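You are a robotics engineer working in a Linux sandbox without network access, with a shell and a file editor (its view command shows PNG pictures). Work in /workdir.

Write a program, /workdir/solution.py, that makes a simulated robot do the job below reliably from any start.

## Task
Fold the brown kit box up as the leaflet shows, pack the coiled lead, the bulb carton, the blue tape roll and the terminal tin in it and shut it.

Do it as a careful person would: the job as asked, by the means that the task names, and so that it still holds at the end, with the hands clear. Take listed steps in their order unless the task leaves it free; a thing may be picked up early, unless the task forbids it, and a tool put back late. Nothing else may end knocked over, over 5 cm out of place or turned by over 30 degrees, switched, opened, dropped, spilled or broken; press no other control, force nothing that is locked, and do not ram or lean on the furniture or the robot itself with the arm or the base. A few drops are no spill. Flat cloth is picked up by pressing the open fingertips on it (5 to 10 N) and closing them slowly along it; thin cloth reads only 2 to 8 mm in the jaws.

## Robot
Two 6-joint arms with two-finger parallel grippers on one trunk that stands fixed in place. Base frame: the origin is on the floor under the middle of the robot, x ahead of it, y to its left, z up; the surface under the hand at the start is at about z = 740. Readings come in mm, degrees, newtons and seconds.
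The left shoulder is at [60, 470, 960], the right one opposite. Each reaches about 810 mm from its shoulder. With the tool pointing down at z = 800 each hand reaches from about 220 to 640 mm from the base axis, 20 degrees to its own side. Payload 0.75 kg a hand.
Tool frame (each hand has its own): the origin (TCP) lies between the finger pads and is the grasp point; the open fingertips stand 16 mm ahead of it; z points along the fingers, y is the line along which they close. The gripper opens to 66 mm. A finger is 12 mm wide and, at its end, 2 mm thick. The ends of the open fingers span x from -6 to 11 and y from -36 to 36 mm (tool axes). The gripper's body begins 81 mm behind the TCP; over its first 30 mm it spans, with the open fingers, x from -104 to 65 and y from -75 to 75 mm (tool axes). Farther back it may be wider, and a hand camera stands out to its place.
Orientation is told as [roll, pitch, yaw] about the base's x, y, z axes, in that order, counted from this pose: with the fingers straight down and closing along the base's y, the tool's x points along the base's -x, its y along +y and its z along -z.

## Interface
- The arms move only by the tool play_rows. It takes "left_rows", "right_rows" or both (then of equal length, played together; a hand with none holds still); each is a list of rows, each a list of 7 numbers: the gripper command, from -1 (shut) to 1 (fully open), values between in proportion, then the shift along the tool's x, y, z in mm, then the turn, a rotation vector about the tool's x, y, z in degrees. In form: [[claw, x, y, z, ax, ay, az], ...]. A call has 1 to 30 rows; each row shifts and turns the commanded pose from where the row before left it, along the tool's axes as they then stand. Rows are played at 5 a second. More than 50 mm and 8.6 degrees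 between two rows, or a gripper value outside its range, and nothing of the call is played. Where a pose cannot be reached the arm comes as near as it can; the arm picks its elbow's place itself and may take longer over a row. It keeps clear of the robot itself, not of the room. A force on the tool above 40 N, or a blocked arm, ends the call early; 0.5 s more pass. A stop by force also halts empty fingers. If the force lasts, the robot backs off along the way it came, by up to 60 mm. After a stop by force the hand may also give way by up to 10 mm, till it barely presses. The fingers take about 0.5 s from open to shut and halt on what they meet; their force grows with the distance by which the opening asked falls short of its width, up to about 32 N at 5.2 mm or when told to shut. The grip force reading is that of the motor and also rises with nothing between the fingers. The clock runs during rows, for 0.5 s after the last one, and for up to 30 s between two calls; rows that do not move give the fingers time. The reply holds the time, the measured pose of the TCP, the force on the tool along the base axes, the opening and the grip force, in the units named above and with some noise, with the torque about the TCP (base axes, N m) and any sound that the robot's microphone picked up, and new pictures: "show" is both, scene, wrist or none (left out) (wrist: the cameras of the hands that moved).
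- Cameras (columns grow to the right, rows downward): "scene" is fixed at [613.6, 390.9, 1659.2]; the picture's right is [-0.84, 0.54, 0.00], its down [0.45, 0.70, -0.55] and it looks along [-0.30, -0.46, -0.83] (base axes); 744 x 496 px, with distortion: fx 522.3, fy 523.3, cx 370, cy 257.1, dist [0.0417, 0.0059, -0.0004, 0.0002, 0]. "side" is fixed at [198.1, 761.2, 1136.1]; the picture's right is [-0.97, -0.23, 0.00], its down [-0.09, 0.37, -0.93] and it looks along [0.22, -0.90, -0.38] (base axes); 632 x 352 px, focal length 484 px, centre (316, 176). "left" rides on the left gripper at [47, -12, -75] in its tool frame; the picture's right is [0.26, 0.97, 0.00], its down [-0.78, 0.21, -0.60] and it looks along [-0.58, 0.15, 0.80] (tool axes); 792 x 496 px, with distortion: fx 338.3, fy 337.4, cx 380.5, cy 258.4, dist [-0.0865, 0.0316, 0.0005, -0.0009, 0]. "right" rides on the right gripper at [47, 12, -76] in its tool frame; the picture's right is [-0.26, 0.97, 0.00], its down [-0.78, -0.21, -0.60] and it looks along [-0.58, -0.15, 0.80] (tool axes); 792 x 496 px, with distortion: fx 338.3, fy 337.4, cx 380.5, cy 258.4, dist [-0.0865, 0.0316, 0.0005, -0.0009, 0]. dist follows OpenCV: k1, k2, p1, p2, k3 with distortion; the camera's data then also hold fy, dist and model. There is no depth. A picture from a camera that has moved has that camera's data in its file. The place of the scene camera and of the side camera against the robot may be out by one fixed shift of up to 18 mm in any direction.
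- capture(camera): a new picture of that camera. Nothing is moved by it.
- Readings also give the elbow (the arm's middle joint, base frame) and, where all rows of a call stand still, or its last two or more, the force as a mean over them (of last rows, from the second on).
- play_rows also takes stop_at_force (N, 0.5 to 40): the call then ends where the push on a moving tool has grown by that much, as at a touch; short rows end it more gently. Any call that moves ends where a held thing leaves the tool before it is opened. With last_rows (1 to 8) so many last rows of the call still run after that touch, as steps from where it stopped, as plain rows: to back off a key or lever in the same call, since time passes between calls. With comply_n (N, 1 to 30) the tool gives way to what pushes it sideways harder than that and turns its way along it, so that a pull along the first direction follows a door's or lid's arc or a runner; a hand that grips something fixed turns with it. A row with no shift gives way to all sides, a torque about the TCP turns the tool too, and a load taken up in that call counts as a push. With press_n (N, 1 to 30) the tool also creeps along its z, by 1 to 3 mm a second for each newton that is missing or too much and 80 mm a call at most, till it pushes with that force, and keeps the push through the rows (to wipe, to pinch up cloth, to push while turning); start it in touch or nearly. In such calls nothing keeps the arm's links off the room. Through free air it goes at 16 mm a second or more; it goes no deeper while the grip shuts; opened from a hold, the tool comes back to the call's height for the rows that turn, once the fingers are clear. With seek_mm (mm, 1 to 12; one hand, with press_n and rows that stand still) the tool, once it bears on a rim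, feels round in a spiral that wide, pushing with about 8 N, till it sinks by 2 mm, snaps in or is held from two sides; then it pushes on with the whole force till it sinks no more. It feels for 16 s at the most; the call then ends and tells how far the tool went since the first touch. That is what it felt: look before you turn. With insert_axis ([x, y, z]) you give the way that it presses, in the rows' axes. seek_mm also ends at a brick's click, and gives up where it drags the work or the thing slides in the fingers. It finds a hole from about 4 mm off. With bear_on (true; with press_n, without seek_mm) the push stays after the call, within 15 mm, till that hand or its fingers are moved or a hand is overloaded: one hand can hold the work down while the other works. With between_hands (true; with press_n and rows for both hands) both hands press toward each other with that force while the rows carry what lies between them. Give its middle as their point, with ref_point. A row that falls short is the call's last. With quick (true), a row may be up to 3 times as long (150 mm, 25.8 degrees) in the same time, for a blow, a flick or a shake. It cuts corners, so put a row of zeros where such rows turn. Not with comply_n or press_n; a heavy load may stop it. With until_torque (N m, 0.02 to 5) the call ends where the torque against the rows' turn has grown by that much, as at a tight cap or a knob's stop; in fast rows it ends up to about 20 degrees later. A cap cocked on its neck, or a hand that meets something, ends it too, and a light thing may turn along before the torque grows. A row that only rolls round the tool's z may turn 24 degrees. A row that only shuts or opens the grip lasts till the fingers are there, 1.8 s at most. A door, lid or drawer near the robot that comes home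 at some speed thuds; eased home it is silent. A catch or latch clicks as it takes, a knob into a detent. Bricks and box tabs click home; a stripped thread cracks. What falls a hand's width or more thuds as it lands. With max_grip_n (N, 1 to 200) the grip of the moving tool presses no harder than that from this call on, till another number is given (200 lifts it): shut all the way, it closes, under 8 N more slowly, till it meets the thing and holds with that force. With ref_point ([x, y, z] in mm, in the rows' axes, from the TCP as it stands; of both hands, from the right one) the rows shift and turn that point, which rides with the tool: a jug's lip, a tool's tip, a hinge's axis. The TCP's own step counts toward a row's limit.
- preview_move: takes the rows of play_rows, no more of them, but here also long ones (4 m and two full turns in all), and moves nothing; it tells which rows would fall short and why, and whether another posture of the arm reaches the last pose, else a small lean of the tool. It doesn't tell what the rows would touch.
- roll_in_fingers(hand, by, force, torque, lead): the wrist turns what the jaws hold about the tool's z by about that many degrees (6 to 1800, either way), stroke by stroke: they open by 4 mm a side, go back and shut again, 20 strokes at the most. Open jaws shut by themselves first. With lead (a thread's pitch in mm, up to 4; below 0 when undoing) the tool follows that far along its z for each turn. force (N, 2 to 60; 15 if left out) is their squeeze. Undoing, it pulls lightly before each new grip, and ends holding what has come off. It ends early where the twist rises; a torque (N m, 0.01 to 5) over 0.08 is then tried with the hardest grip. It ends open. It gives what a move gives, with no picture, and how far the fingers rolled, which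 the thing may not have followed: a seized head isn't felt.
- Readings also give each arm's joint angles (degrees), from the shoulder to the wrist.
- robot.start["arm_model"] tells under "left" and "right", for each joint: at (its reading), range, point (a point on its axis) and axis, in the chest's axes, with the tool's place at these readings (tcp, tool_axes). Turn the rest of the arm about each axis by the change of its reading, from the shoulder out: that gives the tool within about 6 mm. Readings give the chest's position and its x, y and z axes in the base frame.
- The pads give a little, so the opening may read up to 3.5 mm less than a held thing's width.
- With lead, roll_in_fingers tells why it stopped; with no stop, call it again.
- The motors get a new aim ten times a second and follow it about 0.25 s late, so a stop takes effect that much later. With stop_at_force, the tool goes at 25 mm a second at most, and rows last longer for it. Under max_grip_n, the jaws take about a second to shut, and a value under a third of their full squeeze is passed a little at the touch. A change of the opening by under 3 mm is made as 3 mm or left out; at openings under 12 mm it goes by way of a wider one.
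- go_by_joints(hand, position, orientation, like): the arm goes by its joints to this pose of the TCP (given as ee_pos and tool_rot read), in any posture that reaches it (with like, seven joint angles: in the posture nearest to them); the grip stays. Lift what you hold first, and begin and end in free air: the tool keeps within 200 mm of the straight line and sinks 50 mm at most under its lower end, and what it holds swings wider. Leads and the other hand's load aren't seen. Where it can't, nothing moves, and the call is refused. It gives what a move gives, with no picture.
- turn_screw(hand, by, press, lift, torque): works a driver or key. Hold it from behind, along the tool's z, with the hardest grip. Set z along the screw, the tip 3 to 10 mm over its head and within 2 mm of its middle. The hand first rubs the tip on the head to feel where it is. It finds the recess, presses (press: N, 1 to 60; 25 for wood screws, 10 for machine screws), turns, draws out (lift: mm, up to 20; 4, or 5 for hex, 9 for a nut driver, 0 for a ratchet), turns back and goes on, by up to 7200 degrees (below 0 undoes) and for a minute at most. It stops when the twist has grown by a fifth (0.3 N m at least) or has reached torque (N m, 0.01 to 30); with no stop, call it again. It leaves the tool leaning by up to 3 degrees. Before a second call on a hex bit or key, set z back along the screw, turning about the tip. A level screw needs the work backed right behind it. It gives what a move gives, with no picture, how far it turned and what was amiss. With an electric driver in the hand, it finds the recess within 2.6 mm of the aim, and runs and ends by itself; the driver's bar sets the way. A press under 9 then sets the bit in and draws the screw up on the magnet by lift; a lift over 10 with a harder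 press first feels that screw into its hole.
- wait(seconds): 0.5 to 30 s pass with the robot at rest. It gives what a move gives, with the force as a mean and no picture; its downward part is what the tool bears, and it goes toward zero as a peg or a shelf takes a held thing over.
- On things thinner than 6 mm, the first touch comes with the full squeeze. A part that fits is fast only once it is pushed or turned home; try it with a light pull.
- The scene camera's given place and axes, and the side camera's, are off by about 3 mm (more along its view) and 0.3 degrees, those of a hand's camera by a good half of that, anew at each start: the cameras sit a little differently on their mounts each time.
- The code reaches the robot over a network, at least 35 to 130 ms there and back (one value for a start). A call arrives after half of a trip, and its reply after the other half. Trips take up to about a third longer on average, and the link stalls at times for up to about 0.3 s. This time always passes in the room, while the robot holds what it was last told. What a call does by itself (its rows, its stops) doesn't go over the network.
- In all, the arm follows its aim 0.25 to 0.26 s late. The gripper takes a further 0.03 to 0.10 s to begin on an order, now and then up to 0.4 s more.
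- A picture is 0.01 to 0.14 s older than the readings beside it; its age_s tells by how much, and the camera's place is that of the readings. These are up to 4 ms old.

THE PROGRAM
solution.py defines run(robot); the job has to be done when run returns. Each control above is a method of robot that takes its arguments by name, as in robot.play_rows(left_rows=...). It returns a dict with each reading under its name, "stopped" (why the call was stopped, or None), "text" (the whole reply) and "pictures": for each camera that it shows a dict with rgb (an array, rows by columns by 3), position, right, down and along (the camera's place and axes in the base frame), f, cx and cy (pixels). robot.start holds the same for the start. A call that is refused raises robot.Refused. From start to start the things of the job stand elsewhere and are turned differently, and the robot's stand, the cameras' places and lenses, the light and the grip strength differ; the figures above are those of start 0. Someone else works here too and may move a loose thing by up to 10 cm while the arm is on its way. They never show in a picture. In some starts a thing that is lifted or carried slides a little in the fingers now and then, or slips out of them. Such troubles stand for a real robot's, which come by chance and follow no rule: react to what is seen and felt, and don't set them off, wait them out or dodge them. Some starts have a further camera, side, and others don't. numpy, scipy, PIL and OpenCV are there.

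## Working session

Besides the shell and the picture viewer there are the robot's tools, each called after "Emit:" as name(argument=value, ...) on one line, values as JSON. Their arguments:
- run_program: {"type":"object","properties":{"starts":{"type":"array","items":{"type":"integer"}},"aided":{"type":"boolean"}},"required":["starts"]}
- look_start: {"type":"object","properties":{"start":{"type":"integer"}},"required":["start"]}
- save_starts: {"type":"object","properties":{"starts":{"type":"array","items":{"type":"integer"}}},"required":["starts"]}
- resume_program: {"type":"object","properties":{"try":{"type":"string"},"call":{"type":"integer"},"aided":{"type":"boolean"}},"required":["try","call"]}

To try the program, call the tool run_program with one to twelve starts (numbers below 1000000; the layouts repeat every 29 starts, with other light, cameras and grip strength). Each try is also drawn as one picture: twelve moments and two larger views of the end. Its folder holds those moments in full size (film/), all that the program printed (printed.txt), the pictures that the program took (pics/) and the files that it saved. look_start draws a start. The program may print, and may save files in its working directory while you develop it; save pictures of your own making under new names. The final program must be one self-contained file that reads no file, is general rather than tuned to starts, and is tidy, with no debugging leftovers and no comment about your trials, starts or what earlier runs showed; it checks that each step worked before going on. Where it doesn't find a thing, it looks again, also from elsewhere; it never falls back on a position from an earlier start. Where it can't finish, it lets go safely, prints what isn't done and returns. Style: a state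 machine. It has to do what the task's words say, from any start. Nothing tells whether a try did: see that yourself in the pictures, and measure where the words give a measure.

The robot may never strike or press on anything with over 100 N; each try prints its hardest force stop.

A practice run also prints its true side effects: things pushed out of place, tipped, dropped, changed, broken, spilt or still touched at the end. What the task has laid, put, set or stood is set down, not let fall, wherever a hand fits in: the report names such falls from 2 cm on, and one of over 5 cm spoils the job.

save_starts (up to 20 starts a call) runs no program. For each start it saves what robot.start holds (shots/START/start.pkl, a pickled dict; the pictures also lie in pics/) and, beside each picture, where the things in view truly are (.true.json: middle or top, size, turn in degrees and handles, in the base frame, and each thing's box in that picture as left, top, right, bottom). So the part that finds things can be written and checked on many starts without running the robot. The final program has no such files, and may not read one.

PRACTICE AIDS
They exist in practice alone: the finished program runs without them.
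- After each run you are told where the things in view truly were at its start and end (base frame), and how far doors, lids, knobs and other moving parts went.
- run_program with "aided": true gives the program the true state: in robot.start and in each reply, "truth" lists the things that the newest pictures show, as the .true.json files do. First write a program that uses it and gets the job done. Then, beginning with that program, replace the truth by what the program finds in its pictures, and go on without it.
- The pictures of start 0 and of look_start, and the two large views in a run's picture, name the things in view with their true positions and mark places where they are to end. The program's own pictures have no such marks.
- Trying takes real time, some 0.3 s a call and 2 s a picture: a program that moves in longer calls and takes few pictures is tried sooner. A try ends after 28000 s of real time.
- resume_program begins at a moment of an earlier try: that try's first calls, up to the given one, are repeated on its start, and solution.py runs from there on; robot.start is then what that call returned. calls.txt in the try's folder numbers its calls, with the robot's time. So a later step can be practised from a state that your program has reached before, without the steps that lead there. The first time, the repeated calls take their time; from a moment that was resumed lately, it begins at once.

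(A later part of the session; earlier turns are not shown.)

```bash
cd /workdir; sed -n 1,300p src/u_job.py
```

```text
# ---------------------------------------------------------------- the job

F, B = HANDS  # the left hand works at the box's front, the right one at its lid
FAR, NEAR = -1, 1
CAUGHT = 30  # how far a pinch bends the panel that it takes
SIDES, WINGS = ([(panel, s) for s in (FAR, NEAR)] for panel in ("side", "wing"))


def place(x, y):
    return pose([x, y, TABLE_Z], rz(180))


def tilted(side, angle, pivot=86):
    """The motion that rolls the box so that this side comes off the table."""
    return pose([-side * pivot, 0, 0], ry(-side * angle)) @ pose([side * pivot, 0, 0])


def check(condition, complaint):
    if not condition:
        raise Trouble(complaint)


class Bench:
    """What is known of the table, the box and the things, and the moves that all steps share."""

    def __init__(self, robot):
        self.rig = Rig(robot)
        self.arm = self.rig.arm
        self.box, self.angles, self.edge, self.items, self.spots = None, {}, None, {}, None
        self.handle = None  # the front hand's pose in the box's frame while it holds the box
        self.load = None  # the hand that carries a thing, and its pose at which the thing would stand on the table
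        self.attempt = 0

    # ------------------------------------------------------------ moves

    def way_to(self, hand, T, height):
        start = raised(self.arm[hand].aim, height)
        return [start] + swing(hand, start, raised(T, height)) + [T]

    def go(self, hand, T, gap, height=110):
        """Up, across and down to T."""
        way = self.way_to(hand, T, height)
        self.rig.move({hand: way}, gaps={hand: [self.arm[hand].gap] + [gap] * (len(way) - 1)})

    def shift(self, hand, *v, speed=25.0):
        self.rig.move({hand: shifted(self.arm[hand].aim, *v)}, speed)

    def lookout(self, hand, middle=0, height=200):
        """A pose on the hand's own side from which it sees this part of the box."""
        s = SIGN[hand]
        x, y, _ = apply(self.box, [30, middle if hand == B else 0, 0])
        return within_reach(hand, aimed([x, y - s * (height - 45), TABLE_Z + height], 78 * s, 90))

    def home(self, *hands):
        for hand in hands:
            self.go(hand, self.lookout(hand), OPEN)

    def park(self, hand):
        self.go(hand, aimed([330, -400 * SIGN[hand], TABLE_Z + 240], 0, 90), OPEN)

    def hold(self, hand, point, heading, dip=60, roll=0, force=10, above=15):
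        """Presses on a point of the box with two fingertips."""
        T = self.box @ aimed([*point, CARD][:3], heading, dip, roll)
        self.go(hand, shifted(T, 0, 0, above), 0)
        self.rig.settle(hand, within=1.5)
        self.rig.move({hand: T}, 6)
        self.rig.bear(hand, force)

    def let_up(self, hand):
        self.rig.bear(hand, 0)
        self.shift(hand, 0, 0, 20, speed=8)

    def pinch(self, hand, least=0.6, most=3.5):
        check(least < self.rig.grip(hand, 0, 4) < most, "a pinch missed the card")

    def let_go(self, hand, gap=OPEN, back=45):
        self.rig.grip(hand, gap)
        self.handle = None if hand == F else self.handle
        self.rig.move({hand: self.arm[hand].aim @ pose([0, 0, -back])}, 12)

    def release_all(self):
        """Sets down what is carried and takes both hands off the work."""
        if self.load and self.arm[self.load[0]].width > 20:
            self.rig.move({self.load[0]: self.load[1]}, 8)
        self.load = self.handle = None
        for hand in (B, F):
            arm = self.arm[hand]
            if arm.push.any():
                self.rig.bear(hand, 0)
            arm.trim[:] = 0
            self.rig.grip(hand, min(OPEN, arm.width + 14), max_grip_n=200)
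            if arm.aim[2, 3] < TABLE_Z + 170:
                back = arm.aim @ pose([0, 0, -45])
                self.rig.move({hand: back if inverse(hand, back)[1] > 1 else shifted(arm.aim, 0, 0, 45)}, 10)

    # ------------------------------------------------------------ looking

    def views_from(self, poses):
        for hand, T in poses:
            self.go(hand, T, OPEN)
            if self.arm[hand].width < OPEN - 3:
                self.rig.grip(hand, OPEN)
            yield self.rig.picture(hand)

    def look(self, *unsure, middle=0):
        """Finds the box and its creases anew with the free hands, searching for the unsure creases' angles."""
        hands = (B,) if self.handle is not None else HANDS
        for height, shift, twist in ((200, 0, 0), (280, 130, 30), (330, 200, 60)):
            views = list(self.views_from([(h, self.lookout(h, middle, height)) for h in hands]))
            box, angles = search_box(views, self.box, self.angles, shift + 26, twist + 6), dict(self.angles)
            for _ in range(2):
                for name in unsure:
                    angles[name] = search_angle(views, box, angles, name)
                box, angles, agreeing = track_box(views, box, angles)
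            if agreeing > 50 and disagreement(views, box, angles) < 0.06:
                self.box = box
                self.angles.update({name: angles[name] for name in unsure})
                if self.handle is not None:
                    self.handle = inv(box) @ self.arm[F].aim
                return
        raise Trouble("the box isn't to be seen")

    def scan_poses(self, hand, wide):
        places = [(320, 250), (320, 450)] + wide * [(470, 560), (520, 350), (520, 170), (330, 60)]
        return [(hand, within_reach(hand, aimed([x, -y * SIGN[hand], TABLE_Z + 260], 0, 97))) for x, y in places]

    def hunt(self, name):
        """Searches the whole table for a thing."""
        for hand in HANDS:
            self.park(OTHER[hand])
            for view in self.views_from(self.scan_poses(hand, True)):
                item = best_sighting([view], ITEMS[name])
                if item is not None:
                    self.items[name] = item
                    return
        raise Trouble(f"the {name} isn't to be seen")

    # ------------------------------------------------------------ moving things

    def hand_for(self, name):
        return F if self.items[name][1, 3] > 0 else B

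    def carry_item(self, name, destinations, height):
        """Takes a thing to the first of the hand poses that destinations gives for a grasp, and sets it down there."""
        kind, hand, planned = ITEMS[name], self.hand_for(name), None
        for _ in range(5):
            item = self.items[name]
            if planned is None or norm((item - planned)[:2, 3]) > 12 or abs(wrap(yaw_of(item) - yaw_of(planned))) > 20:
                plan = next(((T, width, goal) for T, width, cost in item_grasps(hand, item, kind)
                             for goal in destinations(hand, item, T, cost)
                             if reachable(hand, goal, raised(goal, height + 7))), None)
                check(plan, f"the {name} can't be reached")
                planned, (grasp, width, goal) = item, plan
                grasp = inv(item) @ grasp
            self.go(hand, item @ grasp @ pose([0, 0, -50]), OPEN, 95)
            self.rig.settle(hand, within=2)
            seen = best_sighting([self.rig.picture(hand)], kind, item)
            if seen is None:
                self.hunt(name)
                raise Trouble(f"the {name} has been moved")
            twist = 0 if kind.length == kind.width else wrap(2 * (yaw_of(seen) - yaw_of(item))) / 2
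            self.items[name] = pose(seen[:3, 3], rz(yaw_of(item) + twist))
            if norm((seen - item)[:2, 3]) < 6 and abs(twist) < 8:
                break
        grasp = self.items[name] @ grasp
        self.rig.move({hand: grasp @ pose([0, 0, -kind.band[1] - 2])}, 10, gaps={hand: min(OPEN, width + 26)})
        self.rig.settle(hand, within=1)
        self.rig.move({hand: grasp}, 5)
        self.rig.settle(hand, within=1.5, tries=3)
        check(self.arm[hand].miss[2] < 6, f"the hand came down on the {name}")
        check(abs(self.rig.grip(hand, 0, 8, max_grip_n=14) - width) < 6, f"the hand missed the {name}")
        self.load = hand, grasp
        self.go(hand, raised(goal, height + 7), 0, height + 7)
        self.load = hand, goal
        self.rig.settle(hand, within=2)
        self.rig.move({hand: shifted(goal, 0, 0, 7)}, 10)
        self.rig.settle(hand, within=1.5, tries=2)
        self.rig.move({hand: goal}, 3)
        check(self.arm[hand].width > width - 8, f"the {name} slipped")
        self.load, self.items[name] = None, goal @ inv(grasp) @ self.items[name]
        self.rig.grip(hand, min(OPEN, self.arm[hand].width + 8), max_grip_n=200)
        self.rig.move({hand: raised(goal @ pose([0, 0, -65]), 70)}, 10)
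        self.rig.grip(hand, OPEN)
        seen = best_sighting([self.rig.picture(hand)], kind, self.items[name])
        check(seen is not None, f"the {name} isn't where it was set down")
        self.items[name] = seen

    def set_aside(self, name, keep_free):
        """Moves a thing to the nearest bare spot that is clear of these points and easy to reach."""
        def destinations(hand, item, grasp, _):
            others = np.array([T[:3, 3] for other, T in self.items.items() if other != name])
            spots = self.spots[(distance_to(self.spots, keep_free) > 68) & (distance_to(self.spots, others) > 88)
                               & (abs(norm((self.spots - shoulder(hand))[:, :2], axis=1) - 420) < 130)]
            for spot in sorted(spots, key=lambda p: norm(p - item[:3, 3])):
                yield pose(spot, rz(heading_from(hand, spot) - heading_from(hand, item[:3, 3]))) @ pose(-item[:3, 3]) @ grasp
        self.carry_item(name, destinations, 40)

    def handy(self, name):
        grasps = item_grasps(self.hand_for(name), self.items[name], ITEMS[name])
        return next(grasps, (0, 0, np.inf))[2] <= 10

    # ------------------------------------------------------------ moving the box

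    def at_edge(self, distance, y):
        return self.edge @ pose([distance, y, 0], rz(180))

    def drag(self, goal):
        """Slides the flat blank with both hands pressed on it."""
        def pressing(hand, box, dip):
            point = apply(box, [0, 170 if hand == B else -150, CARD])
            return aimed(point, heading_from(hand, apply(self.box, [0, 170 if hand == B else -150, 0]))
                         + wrap(yaw_of(box) - yaw_of(self.box)), dip)
        boxes = [blend(self.box, goal, s) for s in np.linspace(0, 1, 5)]
        ways = {h: next(way for dip in range(78, 35, -6) for way in [[pressing(h, box, dip) for box in boxes]]
                        if reachable(h, *way) or dip < 43) for h in HANDS}
        for h in HANDS:
            self.go(h, shifted(ways[h][0], 0, 0, 12), 30)
        self.rig.settle(*HANDS, within=2)
        self.rig.move({h: ways[h][0] for h in HANDS}, 4)
        for h in HANDS:
            self.rig.bear(h, 6)
        self.rig.move({h: ways[h][1:] for h in HANDS}, 7, 2)
        for h in HANDS:
            self.rig.bear(h, 0)
        self.rig.move({h: shifted(self.arm[h].aim, 0, 0, 30) for h in HANDS}, 8)
        self.box = goal

    def take_box(self):
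        """Pinches the box at its front, by the finished wall or else by the raised inner wall."""
        if self.angles.get("inner"):
            handle = aimed([0, -82.85, 20], 90, 90, -90)
            self.go(F, self.box @ shifted(handle, 0, 0, 45), 28)
            self.rig.settle(F, within=2)
            self.rig.move({F: self.box @ handle}, 10)
            self.rig.settle(F)
            self.pinch(F, 5, 10)
        else:
            handle = folded("inner", {"top": 48}) @ aimed(panel_point("inner", 0, 25, CARD / 2), 85, 0, -90)
            self.go(F, self.box @ shifted(handle, 0, -32, 0), 58)
            self.rig.settle(F, within=2)
            self.rig.move({F: self.box @ handle}, 8)
            self.rig.settle(F, within=2)
            self.pinch(F)
            self.angles["top"] = 48
        self.handle = handle

    def carry_box(self, goal, middle=0):
        if self.handle is None:
            self.take_box()
        for _ in range(3):
            self.rig.move({F: goal @ self.handle}, 8, 2)
            self.box = goal
            self.look(middle=middle)
            if norm((self.box - goal)[:2, 3]) < 7 and abs(wrap(yaw_of(self.box) - yaw_of(goal))) < 3:
                return
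        raise Trouble("the box doesn't follow the hand")

    # ------------------------------------------------------------ working creases

    def catch(self, hand, name, grasp, box, gap, reach, drop):
        """Pinches a flat panel of the tilted box, coming in from beside it."""
        T = box @ folded(name, {name: CAUGHT}) @ grasp
        inside = shifted(T, 0, 0, -drop)
        self.go(hand, shifted(inside, *(box[:3, :2] @ PANELS[name][2] * reach)), gap, 130)
        self.rig.settle(hand, within=2)
        self.rig.move({hand: [inside, T]}, 6)
        self.rig.settle(hand, within=2)
        self.pinch(hand)

    def crank(self, hand, name, grasp, *angles):
        """Rolls the pinched panel about its crease, against the table."""
        way = [a for start, end in zip(angles, angles[1:]) for a in np.linspace(start, end, 6)]
        self.rig.move({hand: [self.box @ folded(name, {name: a}) @ grasp for a in way]}, 8)

    def overfold(self, hand, name, along, heading, goal):
        """Presses a raised panel far beyond upright, so that it springs back to upright."""
        def way(start, end):
            return [self.box @ behind(name, a, depth_of(name) - 11, along, aimed([0, 0, 0], heading, 55)[:3, :3])
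                    for a in np.linspace(start, end, 2 + int(abs(end - start) / 8))]
        forth, back = way(min(self.angles[name], 75) - 14, goal), way(goal, 75)
        self.go(hand, raised(forth[0], 10), OPEN)
        self.rig.settle(hand, within=2)
        self.rig.move({hand: forth[1:]}, 8)
        for _ in range(8):
            if pressed_angle(name, inv(self.box) @ self.arm[hand].at) > goal - 4:
                break
            self.rig.settle(hand, tries=1)
        self.rig.wait(10)
        self.arm[hand].trim[:] = 0
        self.rig.move({hand: back + [raised(back[-1], 90)]}, 10)
        self.angles[name] = 90


class Job(Bench):
    """The steps. Each checks its work and raises Trouble if it has to be done again."""

    def find_blank(self):
        shift = 40 * self.attempt
```

```bash
cd /workdir; sed -n 300,620p src/u_job.py
```

```text
        shift = 40 * self.attempt
        poses = [(h, aimed([380, -(290 - shift) * SIGN[h], TABLE_Z + 350 - shift], 80 * SIGN[h], 90)) for h in HANDS]
        self.views = list(self.views_from(poses))
        found = [search_box([v], pose([430, 0, TABLE_Z]), {}, 260, 180) for v in self.views]
        agreeing = [len(lock_on(v, box)[0]) for v, box in zip(self.views, found)]
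        check(max(agreeing) > 70, "the flat box isn't to be seen")
        self.box = found[int(np.argmax(agreeing))]
        if self.box[0, 0] > 0 and not isinstance(self.rig.robot, Mirror):
            self.rig.mirror()
            return "find the flat box"

    def calibrate_arms(self):
        views = list(self.views)
        for hand in HANDS:
            self.park(OTHER[hand])
            views += self.views_from((hand, T) for T in survey_poses(hand, apply(self.box, [0, 40 + 30 * self.attempt, 0])))
        errors, self.box, agreeing = calibrate(views, self.box)
        check(agreeing >= 4, "the pictures of the flat box don't agree")
        for hand, arm in self.arm.items():
            arm.base, arm.offset, arm.mount = errors[hand]
        for view in views:
            view.pose = view.camera(*errors[view.hand])
        self.views = views

    def survey_table(self):
        for hand in (B, F):
            self.views += self.views_from(self.scan_poses(hand, self.attempt > 0))
        self.edge = find_table_edge(self.views)
        check(self.edge is not None, "the table's edge isn't to be seen")
        for name, kind in ITEMS.items():
            self.items[name] = best_sighting(self.views, kind)
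            check(self.items[name] is not None, f"the {name} isn't to be seen")
        spots = bare_spots(self.views)
        self.spots, self.views = spots[(spots[:, 0] > self.edge[0, 3] + 60) & (spots[:, 0] < 610)], None

    def make_room(self):
        """Sets aside what lies where the box will be moved, and what is hard to reach."""
        stations = [self.at_edge(77, 0), self.at_edge(86, -20), place(460, 15)]
        blank = placed(np.vstack([RIM, FACES]), {})
        swept = np.vstack([apply(blend(a, b, s), blank) for a, b in zip([self.box] + stations, stations) for s in (0, 0.3, 0.7, 1)])
        for name in sorted(ITEMS, key=lambda name: -abs(self.items[name][1, 3])):
            if distance_to(self.items[name][None, :3, 3], swept)[0] < 55 or not self.handy(name):
                self.park(OTHER[self.hand_for(name)])
                self.set_aside(name, swept)

    def lay_over_edge(self):
        goal = self.at_edge(77, 0)
        for _ in range(7):
            self.look()
            off = inv(goal) @ self.box
            if abs(off[0, 3]) < 3 and abs(off[1, 3]) < 12 and abs(yaw_of(off)) < 1.2:
                return
            self.drag(blend(self.box, goal, min(1.1, 30 / (abs(yaw_of(off)) + 1))))
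        raise Trouble("the flat box doesn't follow the hands")

    def crease_front(self):
        """Seesaws the blank on the table's edge, pinches the lifted front end and bends it at the wall's top."""
        if self.attempt:
            self.lay_over_edge()
        press = self.box @ aimed([103, 60, 8], -45, 60, 90)
        self.go(B, press, 0)
        self.rig.settle(B)
        self.shift(B, 0, 0, -14 - 2 * self.attempt, speed=2)
        grasp = aimed(panel_point("top", -25, -1, CARD / 2), 85, 0, -90)
        self.catch(F, "top", grasp, self.box @ tilted(FAR, 15, 77), 40, 62, 0)
        self.rig.move({F: self.box @ folded("top", {"top": 60}) @ grasp, B: shifted(press, 0, 0, 15)}, 4, 3)
        self.home(B)
        self.crank(F, "top", grasp, 60, 100, 50)
        self.handle, self.angles["top"] = folded("top", {"top": 50}) @ grasp, 50

    def raise_panel(self, name, station, side, along, heading):
        """Tilts the box with the front hand so that the other one can pinch a panel and bend it up."""
        if self.angles.get(name, 0) > 35:
            return
        middle, tilt = 0 if name in SIDES else 150, 17 + 3 * self.attempt
        self.carry_box(self.at_edge(*station) if station[0] < 200 else place(*station), middle)
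        self.rig.move({F: self.box @ tilted(side, tilt) @ self.handle}, 5, 2)
        grasp = aimed(panel_point(name, along, depth_of(name) - 27, CARD / 2), heading, 0, -90 * side)
        self.catch(B, name, grasp, self.box @ tilted(side, tilt), OPEN, 30, 8)
        steps = np.linspace(0, 1, 5)[1:]
        boxes = [self.box @ tilted(side, tilt * (1 - s)) for s in steps]
        self.rig.move({F: [box @ self.handle for box in boxes],
                       B: [box @ folded(name, {name: CAUGHT + 35 * s}) @ grasp for box, s in zip(boxes, steps)]}, 5)
        self.crank(B, name, grasp, CAUGHT + 35, 100, 70)
        self.let_go(B)
        self.angles[name] = 47
        self.look(middle=middle)

    def stand_up(self, names, station, worker, along, held):
        """Overfolds two raised panels while the other hand holds the box down."""
        middle, s = 0 if names == SIDES else 150, SIGN[worker]
        self.carry_box(place(*station), middle)
        self.let_go(F, 40, 60)
        self.look(*names, middle=middle)
        self.hold(OTHER[worker], (0, held), 90 * s, 58)
        for name in names:
            if self.angles[name] < 84:
                self.overfold(worker, name, along, -90 * s, 152 + 4 * self.attempt)
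        self.let_up(OTHER[worker])
        self.look(*names, middle=middle)
        check(min(self.angles[name] for name in names) > 80, "a wall doesn't stay up")

    def flatten_front(self):
        """Presses the inner wall down again, out of the ears' way."""
        way = [self.box @ aimed(apply(folded("top", {"top": a}), [0, -172, 4]), 90, 90 - a / 3) for a in (70, 50, 30, 10, -8)]
        self.go(F, way[0], 0, 90)
        self.rig.move({F: way[1:]}, 6)
        self.rig.bear(F, 4)
        self.rig.wait(4)
        self.let_up(F)
        self.angles["top"] = 17

    def fold_ears(self, hand):
        t, ears = int(SIGN[hand]), [("ear", s, int(SIGN[hand])) for s in (FAR, NEAR)]
        self.hold(OTHER[hand], (0, -50 * t), 90 * t)
        if hand == F and self.angles["top"] > 25:
            self.flatten_front()
        for name in ears:
            if self.angles.get(name, 0) > 60:
                continue
            grasp = hand_pose([name[1] * 114, t * 122, CARD / 2], [-name[1], 0.1 * t, 0], camera=[0, t, 0])
            way = [self.box @ folded(name, {PANELS[name][0]: 88, name: a}) @ grasp
                   for a in np.linspace(self.angles.get(name, 0) - 25, 140, 34)]
            self.go(hand, way[0], OPEN, 90)
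            self.rig.settle(hand, within=2)
            self.pinch(hand)
            self.rig.move({hand: way[1:]})
            self.rig.wait(5)
            self.rig.move({hand: way[-2:-14:-1]})
            self.rig.grip(hand, 30)
            self.rig.move({hand: raised(self.arm[hand].aim, 90)})
            self.angles[name] = 80
        self.let_up(OTHER[hand])
        self.look(*ears)
        check(min(self.angles[name] for name in ears) > 55, "an ear doesn't stay in")

    def raise_front(self):
        self.hold(B, (0, 26), -95, 66, 180)
        if self.angles.get("front", 0) > 25:
            return
        self.take_box()
        grasp = inv(folded("inner", {"top": 48})) @ self.handle

        def way(angles):
            return [self.box @ folded("inner", {"front": a, "top": b}) @ grasp for a, b in angles]
        self.rig.move({F: way((a, 48 - 0.3 * a) for a in range(7, 85, 7))}, 8)
        self.rig.wait(3)
        self.rig.move({F: way((a, 60 - 0.45 * a) for a in range(77, 44, -7))}, 8)
        self.let_go(F)
        self.angles.update(front=42, top=35)

    def roll_in(self):
        """With one finger behind the front wall, the other sweeps the inner wall over and down."""
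        def key(front, inner, dip):
            foot, inward = vec(-85.7, CARD / 2), vec(sind(front), cosd(front))
            upper = foot + 55 * vec(-cosd(front), sind(front)) + 42 * vec(sind(inner), cosd(inner)) + 2 * vec(-cosd(inner), sind(inner))
            return *upper, ((upper - foot) @ inward + 1) / cosd(front - dip), dip

        def stroke(*keys):
            way = [self.box @ aimed([-15, y - gap / 2 * sind(dip), z - gap / 2 * cosd(dip)], 90, dip, -90) for y, z, gap, dip in keys]
            self.rig.move({F: way}, 5, 4, {F: [gap for _, _, gap, _ in keys]})
        self.raise_front()
        self.go(F, self.box @ aimed([-15, -168, 44], 90, 40, -90), 14)
        stroke((-160, 50, 14, 40), (-120, 64, 22, 36), key(85, 45, 30))
        self.arm[F].push = -4 * UP
        for keys in ([key(88, 70, 38), key(88, 95, 48)], [key(88, 120, 60)], [key(88, 140, 72)], [key(89, 160, 84)]):
            stroke(*keys)
        self.rig.move({F: self.box @ aimed([-15, -76, 11], 90, 93, -90)}, 3, 3)
        self.rig.grip(F, 0, 6)
        self.arm[F].push = 0 * UP
        for _ in range(6):
            for dip in (80, 96):
                self.rig.move({F: self.box @ aimed([-15, -86 + self.arm[F].width / 2, 14], 90, dip, -90)}, spin=3)
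            if self.arm[F].width < 9:
                break
        check(5 < self.arm[F].width < 9, "the inner wall doesn't close up")
        self.rig.grip(F, 30)
        self.shift(F, 0, 0, 65)
        self.angles.update({"front": 90, "top": 86, "inner": 93, **{name: 90 for name in SIDES}},)
        self.angles.update({("ear", s, -1): 90 for s in (FAR, NEAR)})

    def latch(self):
        """Presses the wall's top till the tabs click into their slots."""
        for x, y, force in ((-15, -81, 13), (-45, -82.5, 16), (45, -82.5, 16), (-15, -83, 20)):
            if self.rig.clicks < 2:
                self.hold(F, (x, y, 55), 90, 90, -90, force, 8)
                self.let_up(F)
        if self.arm[B].push.any():
            self.let_up(B)
        self.look()
        check(self.rig.clicks >= 2, "the tabs haven't clicked home")

    def centre_box(self):
        self.carry_box(place(378, 0), 60)
        self.let_go(F, 30, 60)
        self.look(middle=60)

    def pack(self, name):
        def destinations(_, item, grasp, cost):
            for side in (1, -1) if cost < 25 else ():
                slot = self.box @ pose([*ITEMS[name].slot, CARD], rz(90 + 90 * side - atand(grasp[1, 1], grasp[0, 1])))
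                yield slot @ pose(-item[:3, 3]) @ grasp
        self.park(OTHER[self.hand_for(name)])
        if not self.handy(name):
            self.set_aside(name, apply(self.box, placed(FACES, self.angles)))
        self.carry_item(name, destinations, 66)
        check((abs((inv(self.box) @ self.items[name])[:2, 3]) < 50).all(), f"the {name} isn't in the box")

    def on_lid(self, back, lid, dip, off=0):
        return self.box @ aimed(apply(folded("lid", {"back": back, "lid": lid}), [0, 245, -2 - off]), -90, dip, 90)

    def raise_lid(self):
        """The front hand holds the box down by the tin; the other lifts the lid by its flap, then pushes it over."""
        self.look("flap", middle=150)
        tin = (inv(self.box) @ self.items["terminal tin"])[:2, 3]
        self.hold(F, (*tin, 22.5), 90, 60, 180, 8)
        grasp = aimed(panel_point("flap", 0, 19, CARD / 2), -90, 0, 90)

        def way(angles):
            return [self.box @ folded("flap", {"back": b, "flap": f}) @ grasp for b, f in angles]
        T, = way([(0, 50)])
        self.go(B, T @ pose([0, 0, -40]), 28)
        self.rig.settle(B, within=2)
        self.rig.move({B: T}, 8)
        self.pinch(B)
        self.rig.move({B: way([(b, 47 - b / 5) for b in range(6, 73, 6)] + [(b, 47 - b / 9) for b in range(66, 35, -6)])}, 12)
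        self.let_go(B)
        T = self.on_lid(30, 0, 12, 8)
        self.go(B, shifted(T, *(self.box[:3, 1] * 90)), 0, 260)
        self.rig.move({B: [T] + [self.on_lid(b, b / 15, 8 + b / 7) for b in range(30, 91, 10)]
                       + [self.on_lid(90, a, 22) for a in (12, 20)]}, 10)
        self.let_up(F)
        self.rig.move({F: [self.box @ aimed(p, 90, 60, 180) for p in ([20, -40, 70], [0, -170, 110])]})
        self.rig.move({B: [self.on_lid(90, a, 22 + (a - 20) / 4) for a in range(26, 69, 6)]}, 8)
        self.rig.settle(B, within=2)

    def shut(self):
        """The front hand straddles the lid's edge, bends the flap in and lowers it; the other backs the box."""
        def key(slope, flap, off=0):
            angles = {"back": 90, "lid": 90 - slope, "flap": flap}
            upper, lower = apply(folded("lid", angles), [0, 286, -1 - off]), apply(folded("flap", angles), [0, 326, -1 - off])
            return self.box @ aimed((upper + lower) / 2, 90, atand(*(upper - lower)[1:]), -90), norm(upper - lower)

        def stroke(*keys):
            self.rig.move({F: [T for T, _ in keys]}, 4, 4, {F: [gap for _, gap in keys]})
        self.raise_lid()
        self.go(F, *key(22, 47, 12), 140)
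        self.rig.settle(F, within=2)
        stroke(key(22, 47), key(22, 55))
        self.rig.move({B: [self.arm[B].aim @ pose([0, 0, -120]), self.box @ aimed([0, 100, 35], -90, 40, 90)]})
        self.rig.move({B: self.box @ aimed([0, 88, 35], -90, 40, 90)}, 5)
        self.rig.settle(B, within=2)
        stroke(*[key(22, flap) for flap in (65, 75, 85, 95, 108)])
        self.rig.settle(F, B, within=1.5)
        stroke(key(18, 108), key(14.5, 106))
        stroke(*[(self.box @ aimed([0, -62 - 20 * sind(dip), z - 20 * cosd(dip)], 90, dip, -90), 40)
                 for z, dip in ((80, 60), (66, 72), (53, 84))])
        self.rig.wait(12)
        self.shift(F, 0, 0, 25, speed=8)
        self.let_go(B, 0)
        self.angles.update(back=88, lid=92, flap=88)
        self.look("lid")
        check(self.angles["lid"] > 80, "the lid doesn't stay shut")


STEPS = {
    "find the flat box": Job.find_blank,
    "calibrate the arms": Job.calibrate_arms,
    "survey the table": Job.survey_table,
    "make room": Job.make_room,
    "lay the blank over the table's edge": Job.lay_over_edge,
    "get hold of the blank": Job.crease_front,
    "raise the far side": lambda job: job.raise_panel(("side", FAR), (86, -20), FAR, 30, -45),
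    "raise the near side": lambda job: job.raise_panel(("side", NEAR), (460, 15), NEAR, 30, -175),
    "stand the sides up": lambda job: job.stand_up(SIDES, (380, 0), F, -45, 50),
    "fold the front ears in": lambda job: job.fold_ears(F),
    "fold the back ears in": lambda job: job.fold_ears(B),
    "roll the front wall in": Job.roll_in,
    "latch the front wall": Job.latch,
    "raise the far wing": lambda job: job.raise_panel(("wing", FAR), (90, 80), FAR, 225, -45),
    "raise the near wing": lambda job: job.raise_panel(("wing", NEAR), (460, 120), NEAR, 225, -175),
    "raise the flap": lambda job: job.raise_panel("flap", (380, 60), FAR, -20, -70),
    "stand the wings up": lambda job: job.stand_up(WINGS, (380, 60), B, 250, 160),
    "bring the box between the hands": Job.centre_box,
    **{f"pack the {name}": lambda job, name=name: job.pack(name) for name in ITEMS},
    "shut the box": Job.shut}


def work(job, state):
    """Runs the state machine: a step leads on to the next, names another, or is tried again after letting go."""
    states = list(STEPS) + ["done"]
    while state != "done":
        try:
            state, job.attempt = STEPS[state](job) or states[states.index(state) + 1], 0
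        except Trouble as trouble:
            print(f"{state}: {trouble}")
            job.attempt += 1
            job.release_all()
            if job.attempt > 3:
                print("Not done:", "; ".join(states[states.index(state):-1]))
                return
            if job.edge is not None:
                job.look()


def run(robot):
    work(Job(robot), "find the flat box")
```

```bash
cd /workdir; cat work/build.py work/dev.py work/last.sh; cat work/dry.py
```

```text
"""build.py final | build.py 'PYTHON SETTINGS' [runs/NNN/ck_name.pkl]"""
import sys,glob,base64,pickle
src=''.join(open(f).read() for f in sorted(glob.glob('/workdir/src/[a-y]_*.py')))
if sys.argv[1]!='final':
    st='';call=0
    if len(sys.argv)>2:
        raw=open(sys.argv[2],'rb').read(); st=base64.b64encode(raw).decode(); d=pickle.loads(raw); call=d['call']
        print('resume',sys.argv[2].split('/')[-2],'call',call,d['state'])
    src+=f'\nSTATE={st!r}\nCALL0={call}\n'+open('/workdir/work/dev.py').read()+'\n'+sys.argv[1]+'\n'
compile(src,'solution.py','exec')
open('/workdir/solution.py','w').write(src)


# ================================================================ DEV
import pickle, os, base64, time, sys, traceback
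np.set_printoptions(precision=1, suppress=True, linewidth=200)
_LOG, _TRACE = open("dev.txt", "w"), open("trace.txt", "w")
def trace(*a): print(*a, file=_TRACE, flush=True)
def log(*a): print(*a, file=_LOG, flush=True); trace(*a)
KEYS = {"left side": ("side", -1), "right side": ("side", 1), "left front ear": ("ear", -1, -1), "right front ear": ("ear", 1, -1), "left back ear": ("ear", -1, 1), "right back ear": ("ear", 1, 1),
        "front wall": "front", "wall top": "top", "inner wall": "inner", "back wall": "back", "lid": "lid", "lid flap": "flap", "left lid wing": ("wing", -1), "right lid wing": ("wing", 1)}
def abbr(k): return k if isinstance(k, str) else k[0][0].upper() + "fn"[k[1] > 0] + ("" if len(k) < 3 else "FB"[k[2] > 0])
DRY, JOB, SPY, TAG, SNAP = False, None, None, "", set()
def mirrored_now(): return JOB is not None and isinstance(JOB.rig.robot, Mirror)
def callers(skip=("f", "send", "move", "<lambda>", "<genexpr>", "<listcomp>", "play_rows", "work", "run", "wrapped", "_picture", "capture", "callers", "_look")):
    out, f = [], sys._getframe()
    while f and f.f_code.co_name != "work":
        if f.f_code.co_name not in skip: out.append(f.f_code.co_name)
        f = f.f_back
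    return out[::-1]
class Spy:
    def __init__(s, robot):
        s.robot, s.start, s.n, s.th, s.t = robot, robot.start, CALL0, {}, 0
        s.Refused = robot.Refused
        s.see(robot.start)
    def see(s, r):
        s.t = r.get("time_s", s.t)
        for t in r.get("truth", []): s.th[t["name"]] = dict(t, n=s.n)
    def __getattr__(s, k):
        def f(**kw):
            r = getattr(s.robot, k)(**kw); s.n += 1; s.see(r)
            for line in r.get("text", "").split("\n"):
                if line and not line.startswith(("time_s", "left", "right", "chest", "capture", "picture", "truth", "stopped", "taken")): log("   TEXT", s.n, line[:150])
            if r.get("stopped"): log("   STOPPED", s.n, r["stopped"])
            return r
        return f
def true_pose(name):
    t = SPY.th.get(name)
    if t is None: return None
    m = mirrored_now()
    return pose([t["centre"][0], t["centre"][1] * (-1 if m else 1), TABLE_Z], rz(180 - t["yaw"] if m else t["yaw"]))
def true_angles(fresh=0):
    out = {}
    for n, k in KEYS.items():
        t = SPY.th.get("brown kit box " + n)
        if t and t["n"] >= fresh: out[(k[0], -k[1], *k[2:]) if mirrored_now() and not isinstance(k, str) else k] = t["now"]
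    return out
def xyy(T): return vec(T[0, 3], T[1, 3], yaw_of(T))
def say_angles(fresh):
    new = true_angles(fresh)
    return " ".join(f"{abbr(k)}={a:.0f}" + "?" * (k not in new) for k, a in true_angles().items() if abs(a) > 2.5)
def _picture(rig, c, _p=Rig.picture):
    v = _p(rig, c); os.makedirs("v", exist_ok=True)
    f = f"v/{SPY.n:04d}_{'-'.join(callers()[:2])}_{c}".replace(" ", "_")
    if not DRY:
        cv2.imwrite(f + ".jpg", (np.clip(v.image * 160, 0, 255)).astype(np.uint8)[:, :, ::-1], [1, 97, cv2.IMWRITE_JPEG_SAMPLING_FACTOR, cv2.IMWRITE_JPEG_SAMPLING_FACTOR_444])
        pickle.dump(dict({k: x for k, x in v.__dict__.items() if k != "image"}, box=JOB.box, angles=dict(JOB.angles), true_box=true_pose("brown kit box"), true_angles=true_angles(),
                         items={n: true_pose(n) for n in ITEMS}), open(f + ".pkl", "wb"))
    return v
Rig.picture = _picture
def _send(rig, rows, _s=Rig.send, **o):
    try: _s(rig, rows, **o)
    finally:
        Bx = inv(JOB.box) if JOB.box is not None else np.eye(4); c = callers()
        trace(f"  {SPY.n} {'.'.join(c)}", *[f"| {'FB'[h == B]} {(Bx @ rig.arm[h].at)[:3, 3]} m{Bx[:3, :3] @ rig.arm[h].miss} w{rig.arm[h].width:.1f}" for h in rows])
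    if SNAP & set(c) and c[-1] != "settle" and not DRY:
        os.makedirs("v", exist_ok=True); n = SPY.n
        for h in [h for h in rows if h in SNAP] or rows:
            cv2.imwrite(f"v/{n:04d}_snap-{c[-1]}_{h}.jpg", rig.robot.capture(camera=h)["pictures"][h]["rgb"][:, :, ::-1])
        T = true_pose("brown kit box"); trace("      true", xyy(inv(JOB.box) @ T) if T is not None else "", "tilt", SPY.th.get("brown kit box", {}).get("tilt"), say_angles(n + 1))
Rig.send = _send
def _look(self, *unsure, _l=Bench.look, **kw):
    n = SPY.n
    if DRY:
        list(self.views_from([(h, self.lookout(h, kw.get("middle", 0))) for h in ((B,) if self.handle is not None else HANDS)])); return
    before = self.box
    try: _l(self, *unsure, **kw)
    finally:
        T = true_pose("brown kit box")
        log(f"   look {SPY.n}: moved {xyy(inv(before) @ self.box)}", f"err {xyy(inv(T) @ self.box)}" if T is not None else "", *[f"{abbr(k)}~{self.angles.get(k, 0):.0f}" for k in unsure], LAST, "|", say_angles(n + 1))
        LAST.clear()
Bench.look = _look
LAST = []
def track_box(*a, _t=track_box):
    r = _t(*a); _t.n = r[2]; return r
def disagreement(*a, _d=disagreement, _t=track_box.__kwdefaults__["_t"]):
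    r = _d(*a); LAST.append(f"{_t.n}/{r:.3f}"); return r
def calibrate(*a, _c=calibrate):
    r = _c(*a); T = true_pose("brown kit box"); log("   cal", r[2], xyy(inv(T) @ r[1]) if T is not None else "", *[r[0][h][1] for h in HANDS]); return r
def _carry(self, name, *a, _c=Bench.carry_item):
    before = xyy(self.items[name]); T = true_pose(name)
    _c(self, name, *a); T2 = true_pose(name)
    log("   item", name, before[:2], "true", xyy(T)[:2] if T is not None else "", "->", xyy(self.items[name])[:2], "true", xyy(T2)[:2] if T2 is not None else "")
Bench.carry_item = _carry
def wrap_step(state, step):
    def wrapped(job):
        if state == STOP: raise SystemExit
        name = f"{list(STEPS).index(state):02d}" + (f"_{job.attempt}" if job.attempt else "")
        pickle.dump(dict(call=SPY.n, state=state, mirror=mirrored_now(), clicks=job.rig.clicks, truth=SPY.th, arms={h: dict(a.__dict__) for h, a in job.arm.items()},
                         data={k: v for k, v in job.__dict__.items() if k not in ("rig", "arm", "views")}), open(f"ck_{name}.pkl", "wb"))
        log(f"[{name} @{SPY.n} {SPY.t:.0f}s] {state}")
        try: return step(job)
        except Trouble as e:
            log("   TROUBLE", SPY.n, e, [f.name for f in traceback.extract_tb(e.__traceback__)][1:-1])
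            if HALT or DRY: raise SystemExit
            raise
    return wrapped
STOP, HALT = None, False
def begin(robot):
    global JOB, SPY
    SPY = Spy(robot); JOB = job = Job(SPY)
    if not STATE: return job, list(STEPS)[0]
    st = pickle.loads(base64.b64decode(STATE))
    if st["mirror"]: job.rig.mirror()
    for h, a in job.arm.items(): a.__dict__.update(st["arms"][h])
    job.__dict__.update(st["data"]); job.rig.clicks = st["clicks"]; SPY.th = {**st["truth"], **SPY.th}
    return job, st["state"]
def run(robot):
    job, state = begin(robot)
    for k in STEPS: STEPS[k] = wrap_step(k, STEPS[k])
    try: work(job, state); log("END", SPY.n, f"{SPY.t:.0f}s", say_angles(SPY.n - 3))
    except SystemExit: pass
#!/bin/bash
d=$(ls -d /workdir/runs/* | tail -1); echo $d; cut -c1-${2:-200} $d/dev.txt | tail -${1:-60}; tail -3 $d/printed.txt | cut -c1-200
"""dry.py STARTS...: runs the job's plan against an ideal robot with true positions; reports reach failures and clearances"""
import sys,os,pickle,glob,json
os.makedirs('/tmp/dry',exist_ok=True); os.chdir('/tmp/dry')
src=''.join(open(f).read() for f in sorted(glob.glob('/workdir/src/[a-y]_*.py')))+'\nSTATE=""\nCALL0=0\n'+open('/workdir/work/dev.py').read()+open('/workdir/work/geom.py').read()
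src+='''
DRY=True
class Fake:
    class Refused(Exception): pass
    def __init__(s,start): s.start=start; s.r=dict(start,text="heard: click"); s.r.pop("truth"); s.T={h:read_pose(start,h)@inv(TIP) for h in HANDS}; s.gap={h:66 for h in HANDS}; s.t=0
    def reply(s):
        for h in HANDS:
            s.r[h+'_ee_pos']=s.T[h][:3,3].tolist(); s.r[h+'_tool_rot']=Rotation.from_matrix(s.T[h][:3,:3]@np.diag([-1.,1,-1])).as_euler('xyz',degrees=True).tolist(); s.r[h+'_gripper_width']=s.gap[h]
        s.r['stopped']=None; s.r["time_s"]=s.t; s.r["text"]="heard: click" if "latch" in callers() else ""; return dict(s.r)
    def play_rows(s,**kw):
        n=max(len(kw.get(h+'_rows',[])) for h in HANDS); s.t+=0.2*n+0.7; worst={}
        for i in range(n):
            for h in HANDS:
                if h+'_rows' in kw:
                    r=kw[h+'_rows'][i]; assert norm(r[1:4])<50 and norm(r[4:])<8.6,r
                    s.T[h]=s.T[h]@pose(r[1:4],turn(r[4:])); s.gap[h]=(r[0]+1)*33
            for h,o in (HANDS,HANDS[::-1]):
                if h+'_rows' in kw and (i%3==1 or i==n-1) and CLEAR:
                    near=norm((s.T[h]-s.T[o])[:3,3])<330
                    for w,k,d in clear(h,s.T[h]@TIP,s.gap[h],other=(o,s.T[o]@TIP,s.gap[o]) if near else None,edge=EDGE,limit=4):
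                        if not (w=='table' and k[0]=='f'): worst[h[0]+'.'+k+'~'+w]=min(d,worst.get(h[0]+'.'+k+'~'+w,99))
        if worst: log('   DRY','.'.join(callers()),{k:float(v) for k,v in worst.items()})
        return s.reply()
    def wait(s,seconds): s.t+=seconds; return s.reply()
Rig.picture=lambda rig,h: None
Arm.friction_and_sag=lambda s,q:(np.full(6,1e-3),np.zeros(6))
Arm.STIFFNESS=np.full(6,1e3)
def check(c,complaint):
    if not c and "reached" in complaint: raise Trouble(complaint)
def find_blank(job):
    job.box=true_pose("brown kit box")
    list(job.views_from([(h, aimed([380, -290 * SIGN[h], TABLE_Z + 350], 80 * SIGN[h], 90)) for h in HANDS])); job.views=[]
    if job.box[0,0]>0: job.rig.mirror(); return "find the flat box"
def calibrate_arms(job):
    for hand in HANDS:
        job.park(OTHER[hand]); list(job.views_from((hand, T) for T in survey_poses(hand, apply(job.box, [0, 40, 0]))))
find_table_edge=lambda v: pose([EDGE,0,740])
def best_sighting(views,kind,near=None):
    return near if near is not None else true_pose([n for n in ITEMS if ITEMS[n] is kind][0])
def bare_spots(v):
    P=grid(np.arange(200,700,10),np.arange(-560,521,10),740).reshape(-1,3)*[1,-1 if mirrored_now() else 1,1]
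    return P[distance_to(P,np.array([true_pose(n)[:3,3] for n in ITEMS]))>85]
STEPS["find the flat box"],STEPS["calibrate the arms"]=find_blank,calibrate_arms
'''
for i in sys.argv[1:]:
    G=dict(EDGE=float(os.environ.get('EDGE',245)),CLEAR=int(os.environ.get('CLEAR',1))); exec(compile(src,'solution.py','exec'),G)
    G['STOP']=os.environ.get('STOP')
    st=pickle.load(open(f'/workdir/shots/{i}/start.pkl','rb')); st['truth']=[t for f in glob.glob(f'/workdir/shots/{i}/pics/*.true.json') for t in json.load(open(f))['things']]
    G['run'](G['Fake'](st)); print('start',i)
    for l in open('dev.txt'):
        if 'DRY' in l or 'TROUBLE' in l or 'END' in l or 'item' in l and os.environ.get('ITEM'): print(l.rstrip()[:200])
```

```bash
cd /workdir; ls shots; python3 work/build.py 'HALT=True'; (CLEAR=0 timeout 550 python3 work/dry.py $(seq 0 28) 2>&1 | tail -100)
```

```text
0
1
10
11
12
13
14
15
16
17
18
19
2
20
21
22
23
24
25
26
27
28
29
3
30
31
4
47
48
5
6
7
8
9
start 0
END 346 963s
start 1
END 338 969s
start 2
END 359 996s
start 3
   TROUBLE 42 a hand can't get to [506. -10. 754.] ['lay_over_edge', 'drag', 'go', 'move']
start 4
END 338 951s
start 5
END 346 962s
start 6
END 334 940s
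start 7
END 360 997s
start 8
END 349 986s
start 9
END 336 952s
start 10
END 345 961s
start 11
END 335 942s
start 12
END 358 990s
start 13
END 334 935s
start 14
END 357 988s
start 15
END 338 961s
start 16
END 335 945s
start 17
   TROUBLE 43 a hand can't get to [ 287. -240.  754.] ['lay_over_edge', 'drag', 'go', 'move']
start 18
END 361 999s
start 19
   TROUBLE 43 the bulb carton can't be reached ['make_room', 'set_aside', '_carry', 'carry_item']
start 20
END 359 1006s
start 21
END 346 962s
start 22
END 345 963s
start 23
END 346 964s
start 24
END 348 988s
start 25
END 346 968s
start 26
END 358 995s
start 27
END 360 1007s
start 28
END 345 960s
```

Emit:
run_program(starts=[5], aided=true)

```text
start 5: the program ran to its end; ended at 278 s after 147 calls; force stops 1, the hardest at 40 N; side effects: kit box right side is still touched; picture: runs/045_start5/film.png
truly, at the start (base frame, mm): brown kit box middle [413.0, 9.0, 741.0], turned 179.0 degrees; coiled lead middle [277.0, 240.0, 750.0], turned 178.0 degrees; brown kit box inside top [413.0, 8.0, 742.0], turned 179.0 degrees; bulb carton middle [526.0, 295.0, 754.0], turned -119.0 degrees; blue tape roll middle [604.0, 184.0, 749.0], turned 116.0 degrees; terminal tin middle [328.0, -432.0, 750.0], turned 172.0 degrees; brown kit box right back ear middle [299.0, -101.0, 741.0], turned to 0.0 degrees (shut 90.0, open 0.0); brown kit box back wall middle [411.0, -103.0, 741.0], turned to -0.0 degrees (shut 90.0, open 0.0); brown kit box inner wall middle [416.0, 179.0, 741.0], turned to -0.0 degrees (shut 90.0, open 0.0); brown kit box right side middle [300.0, 11.0, 741.0], turned to -0.0 degrees (shut 90.0, open 0.0); brown kit box right lid wing middle [306.0, -212.0, 741.0], turned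 to 0.0 degrees (shut 90.0, open 0.0); brown kit box wall top middle [415.0, 150.0, 741.0], turned to -0.0 degrees (shut 90.0, open 0.0); brown kit box lid middle [409.0, -210.0, 741.0], turned to 0.0 degrees (shut 90.0, open 0.0); brown kit box front wall middle [415.0, 121.0, 741.0], turned to -0.0 degrees (shut 90.0, open 0.0); brown kit box left front ear middle [527.0, 119.0, 741.0], turned to -0.0 degrees (shut 90.0, open 0.0); brown kit box left back ear middle [524.0, -104.0, 741.0], turned to 0.0 degrees (shut 90.0, open 0.0)
truly, at the end (base frame, mm): brown kit box middle [317.0, 1.0, 774.0], turned -180.0 degrees; coiled lead middle [333.0, 288.0, 751.0], turned -169.0 degrees; brown kit box inside top [316.0, -1.0, 775.0], turned -180.0 degrees; bulb carton middle [526.0, 295.0, 754.0], turned -119.0 degrees; blue tape roll middle [600.0, 369.0, 749.0], turned 133.0 degrees; terminal tin middle [328.0, -432.0, 750.0], turned 172.0 degrees; brown kit box inner wall middle [316.0, 171.0, 774.0], turned to -0.2 degrees (shut 90.0, open 0.0); brown kit box right back ear middle [214.0, -111.0, 729.0], turned to 0.1 degrees (shut 90.0, open 0.0); brown kit box right side middle [214.0, 0.0, 729.0], turned to -4.4 degrees (shut 90.0, open 0.0); brown kit box wall top middle [316.0, 142.0, 774.0], turned to -0.4 degrees (shut 90.0, open 0.0); brown kit box back wall middle [317.0, -111.0, 774.0], turned to 0.0 degrees (shut 90.0, open 0.0); brown kit box front wall middle [317.0, 113.0, 774.0], turned to -0.0 degrees (shut 90.0, open 0.0); brown kit box left front ear middle [420.0, 113.0, 817.0], turned to 0.0 degrees (shut 90.0, open 0.0); brown kit box right lid wing middle [223.0, -223.0, 735.0], turned to 0.2 degrees (shut 90.0, open 0.0); brown kit box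 right front ear middle [214.0, 112.0, 729.0], turned to 0.0 degrees (shut 90.0, open 0.0); brown kit box lid middle [318.0, -219.0, 774.0], turned to -0.0 degrees (shut 90.0, open 0.0)
truly, parts that move: brown kit box right back ear turns from 90 (shut) to 0 (open) degrees: 0 at the start, 0 to 0.1 on the way, 0.1 at the end; brown kit box back wall turns from 90 (shut) to 0 (open) degrees: -0 at the start, -0 to -0 on the way, 0 at the end; brown kit box inner wall turns from 90 (shut) to 0 (open) degrees: -0 at the start, -0.2 to 0.4 on the way, -0.2 at the end; brown kit box right side turns from 90 (shut) to 0 (open) degrees: -0 at the start, -4.4 to -0 on the way, -4.4 at the end; brown kit box right lid wing turns from 90 (shut) to 0 (open) degrees: 0 at the start, 0 to 0.2 on the way, 0.2 at the end; brown kit box wall top turns from 90 (shut) to 0 (open) degrees: -0 at the start, -0.4 to -0 on the way, -0.4 at the end; brown kit box lid turns from 90 (shut) to 0 (open) degrees: 0 at the start, 0 to 0 on the way, -0 at the end; brown kit box front wall turns from 90 (shut) to 0 (open) degrees: -0 at the start, -0 to -0 on the way, -0 at the end
```

```bash
cd /workdir; work/last.sh 60; tail -12 runs/045_start5/trace.txt | cut -c1-200
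```

```text
/workdir/runs/045_start5
[00 @0 0s] find the flat box
[01 @4 9s] calibrate the arms
   cal 6 [-0.9 -1.8  0.3] [-0.5  0.1 -0.   0.7  0.3  1. ] [ 0.5 -0.1  0.4 -0.3 -1.4 -1. ]
[02 @27 76s] survey the table
[03 @35 100s] make room
   item coiled lead [277.7 240.2] true [277. 240.] -> [331.2 290.6] true [332. 290.]
   item blue tape roll [603.3 185.6] true [604. 184.] -> [599.5 370.5] true [600. 369.]
[04 @70 152s] lay the blank over the table's edge
   look 74: moved [-0.1 -0.1 -0. ] err [-0.9 -2.   0.3] ['336/0.015'] | 
   look 88: moved [-27.4  -2.5   0.3] err [-1.2 -1.1  0.7] ['297/0.012'] | 
   look 105: moved [-5.3 -1.3  0.4] err [-0.5 -1.5  0.7] ['276/0.011'] | 
   look 121: moved [-3.4 -1.1  0.4] err [-1.1 -1.4  0.6] ['278/0.010'] | 
   look 135: moved [-3.  -0.9  0.3] err [-1.7 -1.2  0.6] ['282/0.010'] | 
[05 @135 258s] get hold of the blank
   TEXT 147 stops so far: 1, the hardest at 40 N
   STOPPED 147 stopped in row 1 (left hand): the force on the tool passed its limit at 40 N (the readings are from after the stop); the commanded pose is now the measured one
   TROUBLE 147 stopped in row 1 (left hand): the force on the tool passed its limit at 40 N (the readings are from after the stop); the commanded pose is now the measured one ['crease_front', 'catch',
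  139 crease_front.settle._send | B [103.4  61.    7.1] m[ 0.4  1.  -0.9] w0.0
  140 crease_front.settle._send | B [101.8  57.8   7.5] m[-1.2 -2.2 -0.5] w0.0
  141 crease_front.settle._send | B [104.4  60.8   7.3] m[ 1.4  0.8 -0.7] w0.0
  142 crease_front.settle._send | B [104.   61.2   7. ] m[ 1.   1.2 -1. ] w0.0
  143 crease_front.shift._send | B [103.6  57.9  -4.3] m[ 0.6 -2.1  1.7] w0.0
  144 crease_front.catch.go._send | F [ -24.  -196.    33.8] m[-2.5  3.5  7.2] w39.0
  145 crease_front.catch.settle._send | F [ -24.9 -196.4   33.8] m[-3.4  3.1  7.2] w37.5
  146 crease_front.catch.settle._send | F [ -25.2 -196.6   33.3] m[-3.7  2.8  6.6] w36.5
   TEXT 147 stops so far: 1, the hardest at 40 N
   STOPPED 147 stopped in row 1 (left hand): the force on the tool passed its limit at 40 N (the readings are from after the stop); the commanded pose is now the measured one
  147 crease_front.catch.settle._send | F [ -25.3 -196.    33.9] m[0. 0. 0.] w38.0
   TROUBLE 147 stopped in row 1 (left hand): the force on the tool passed its limit at 40 N (the readings are from after the stop); the commanded pose is now the measured one ['crease_front', 'catch',
```

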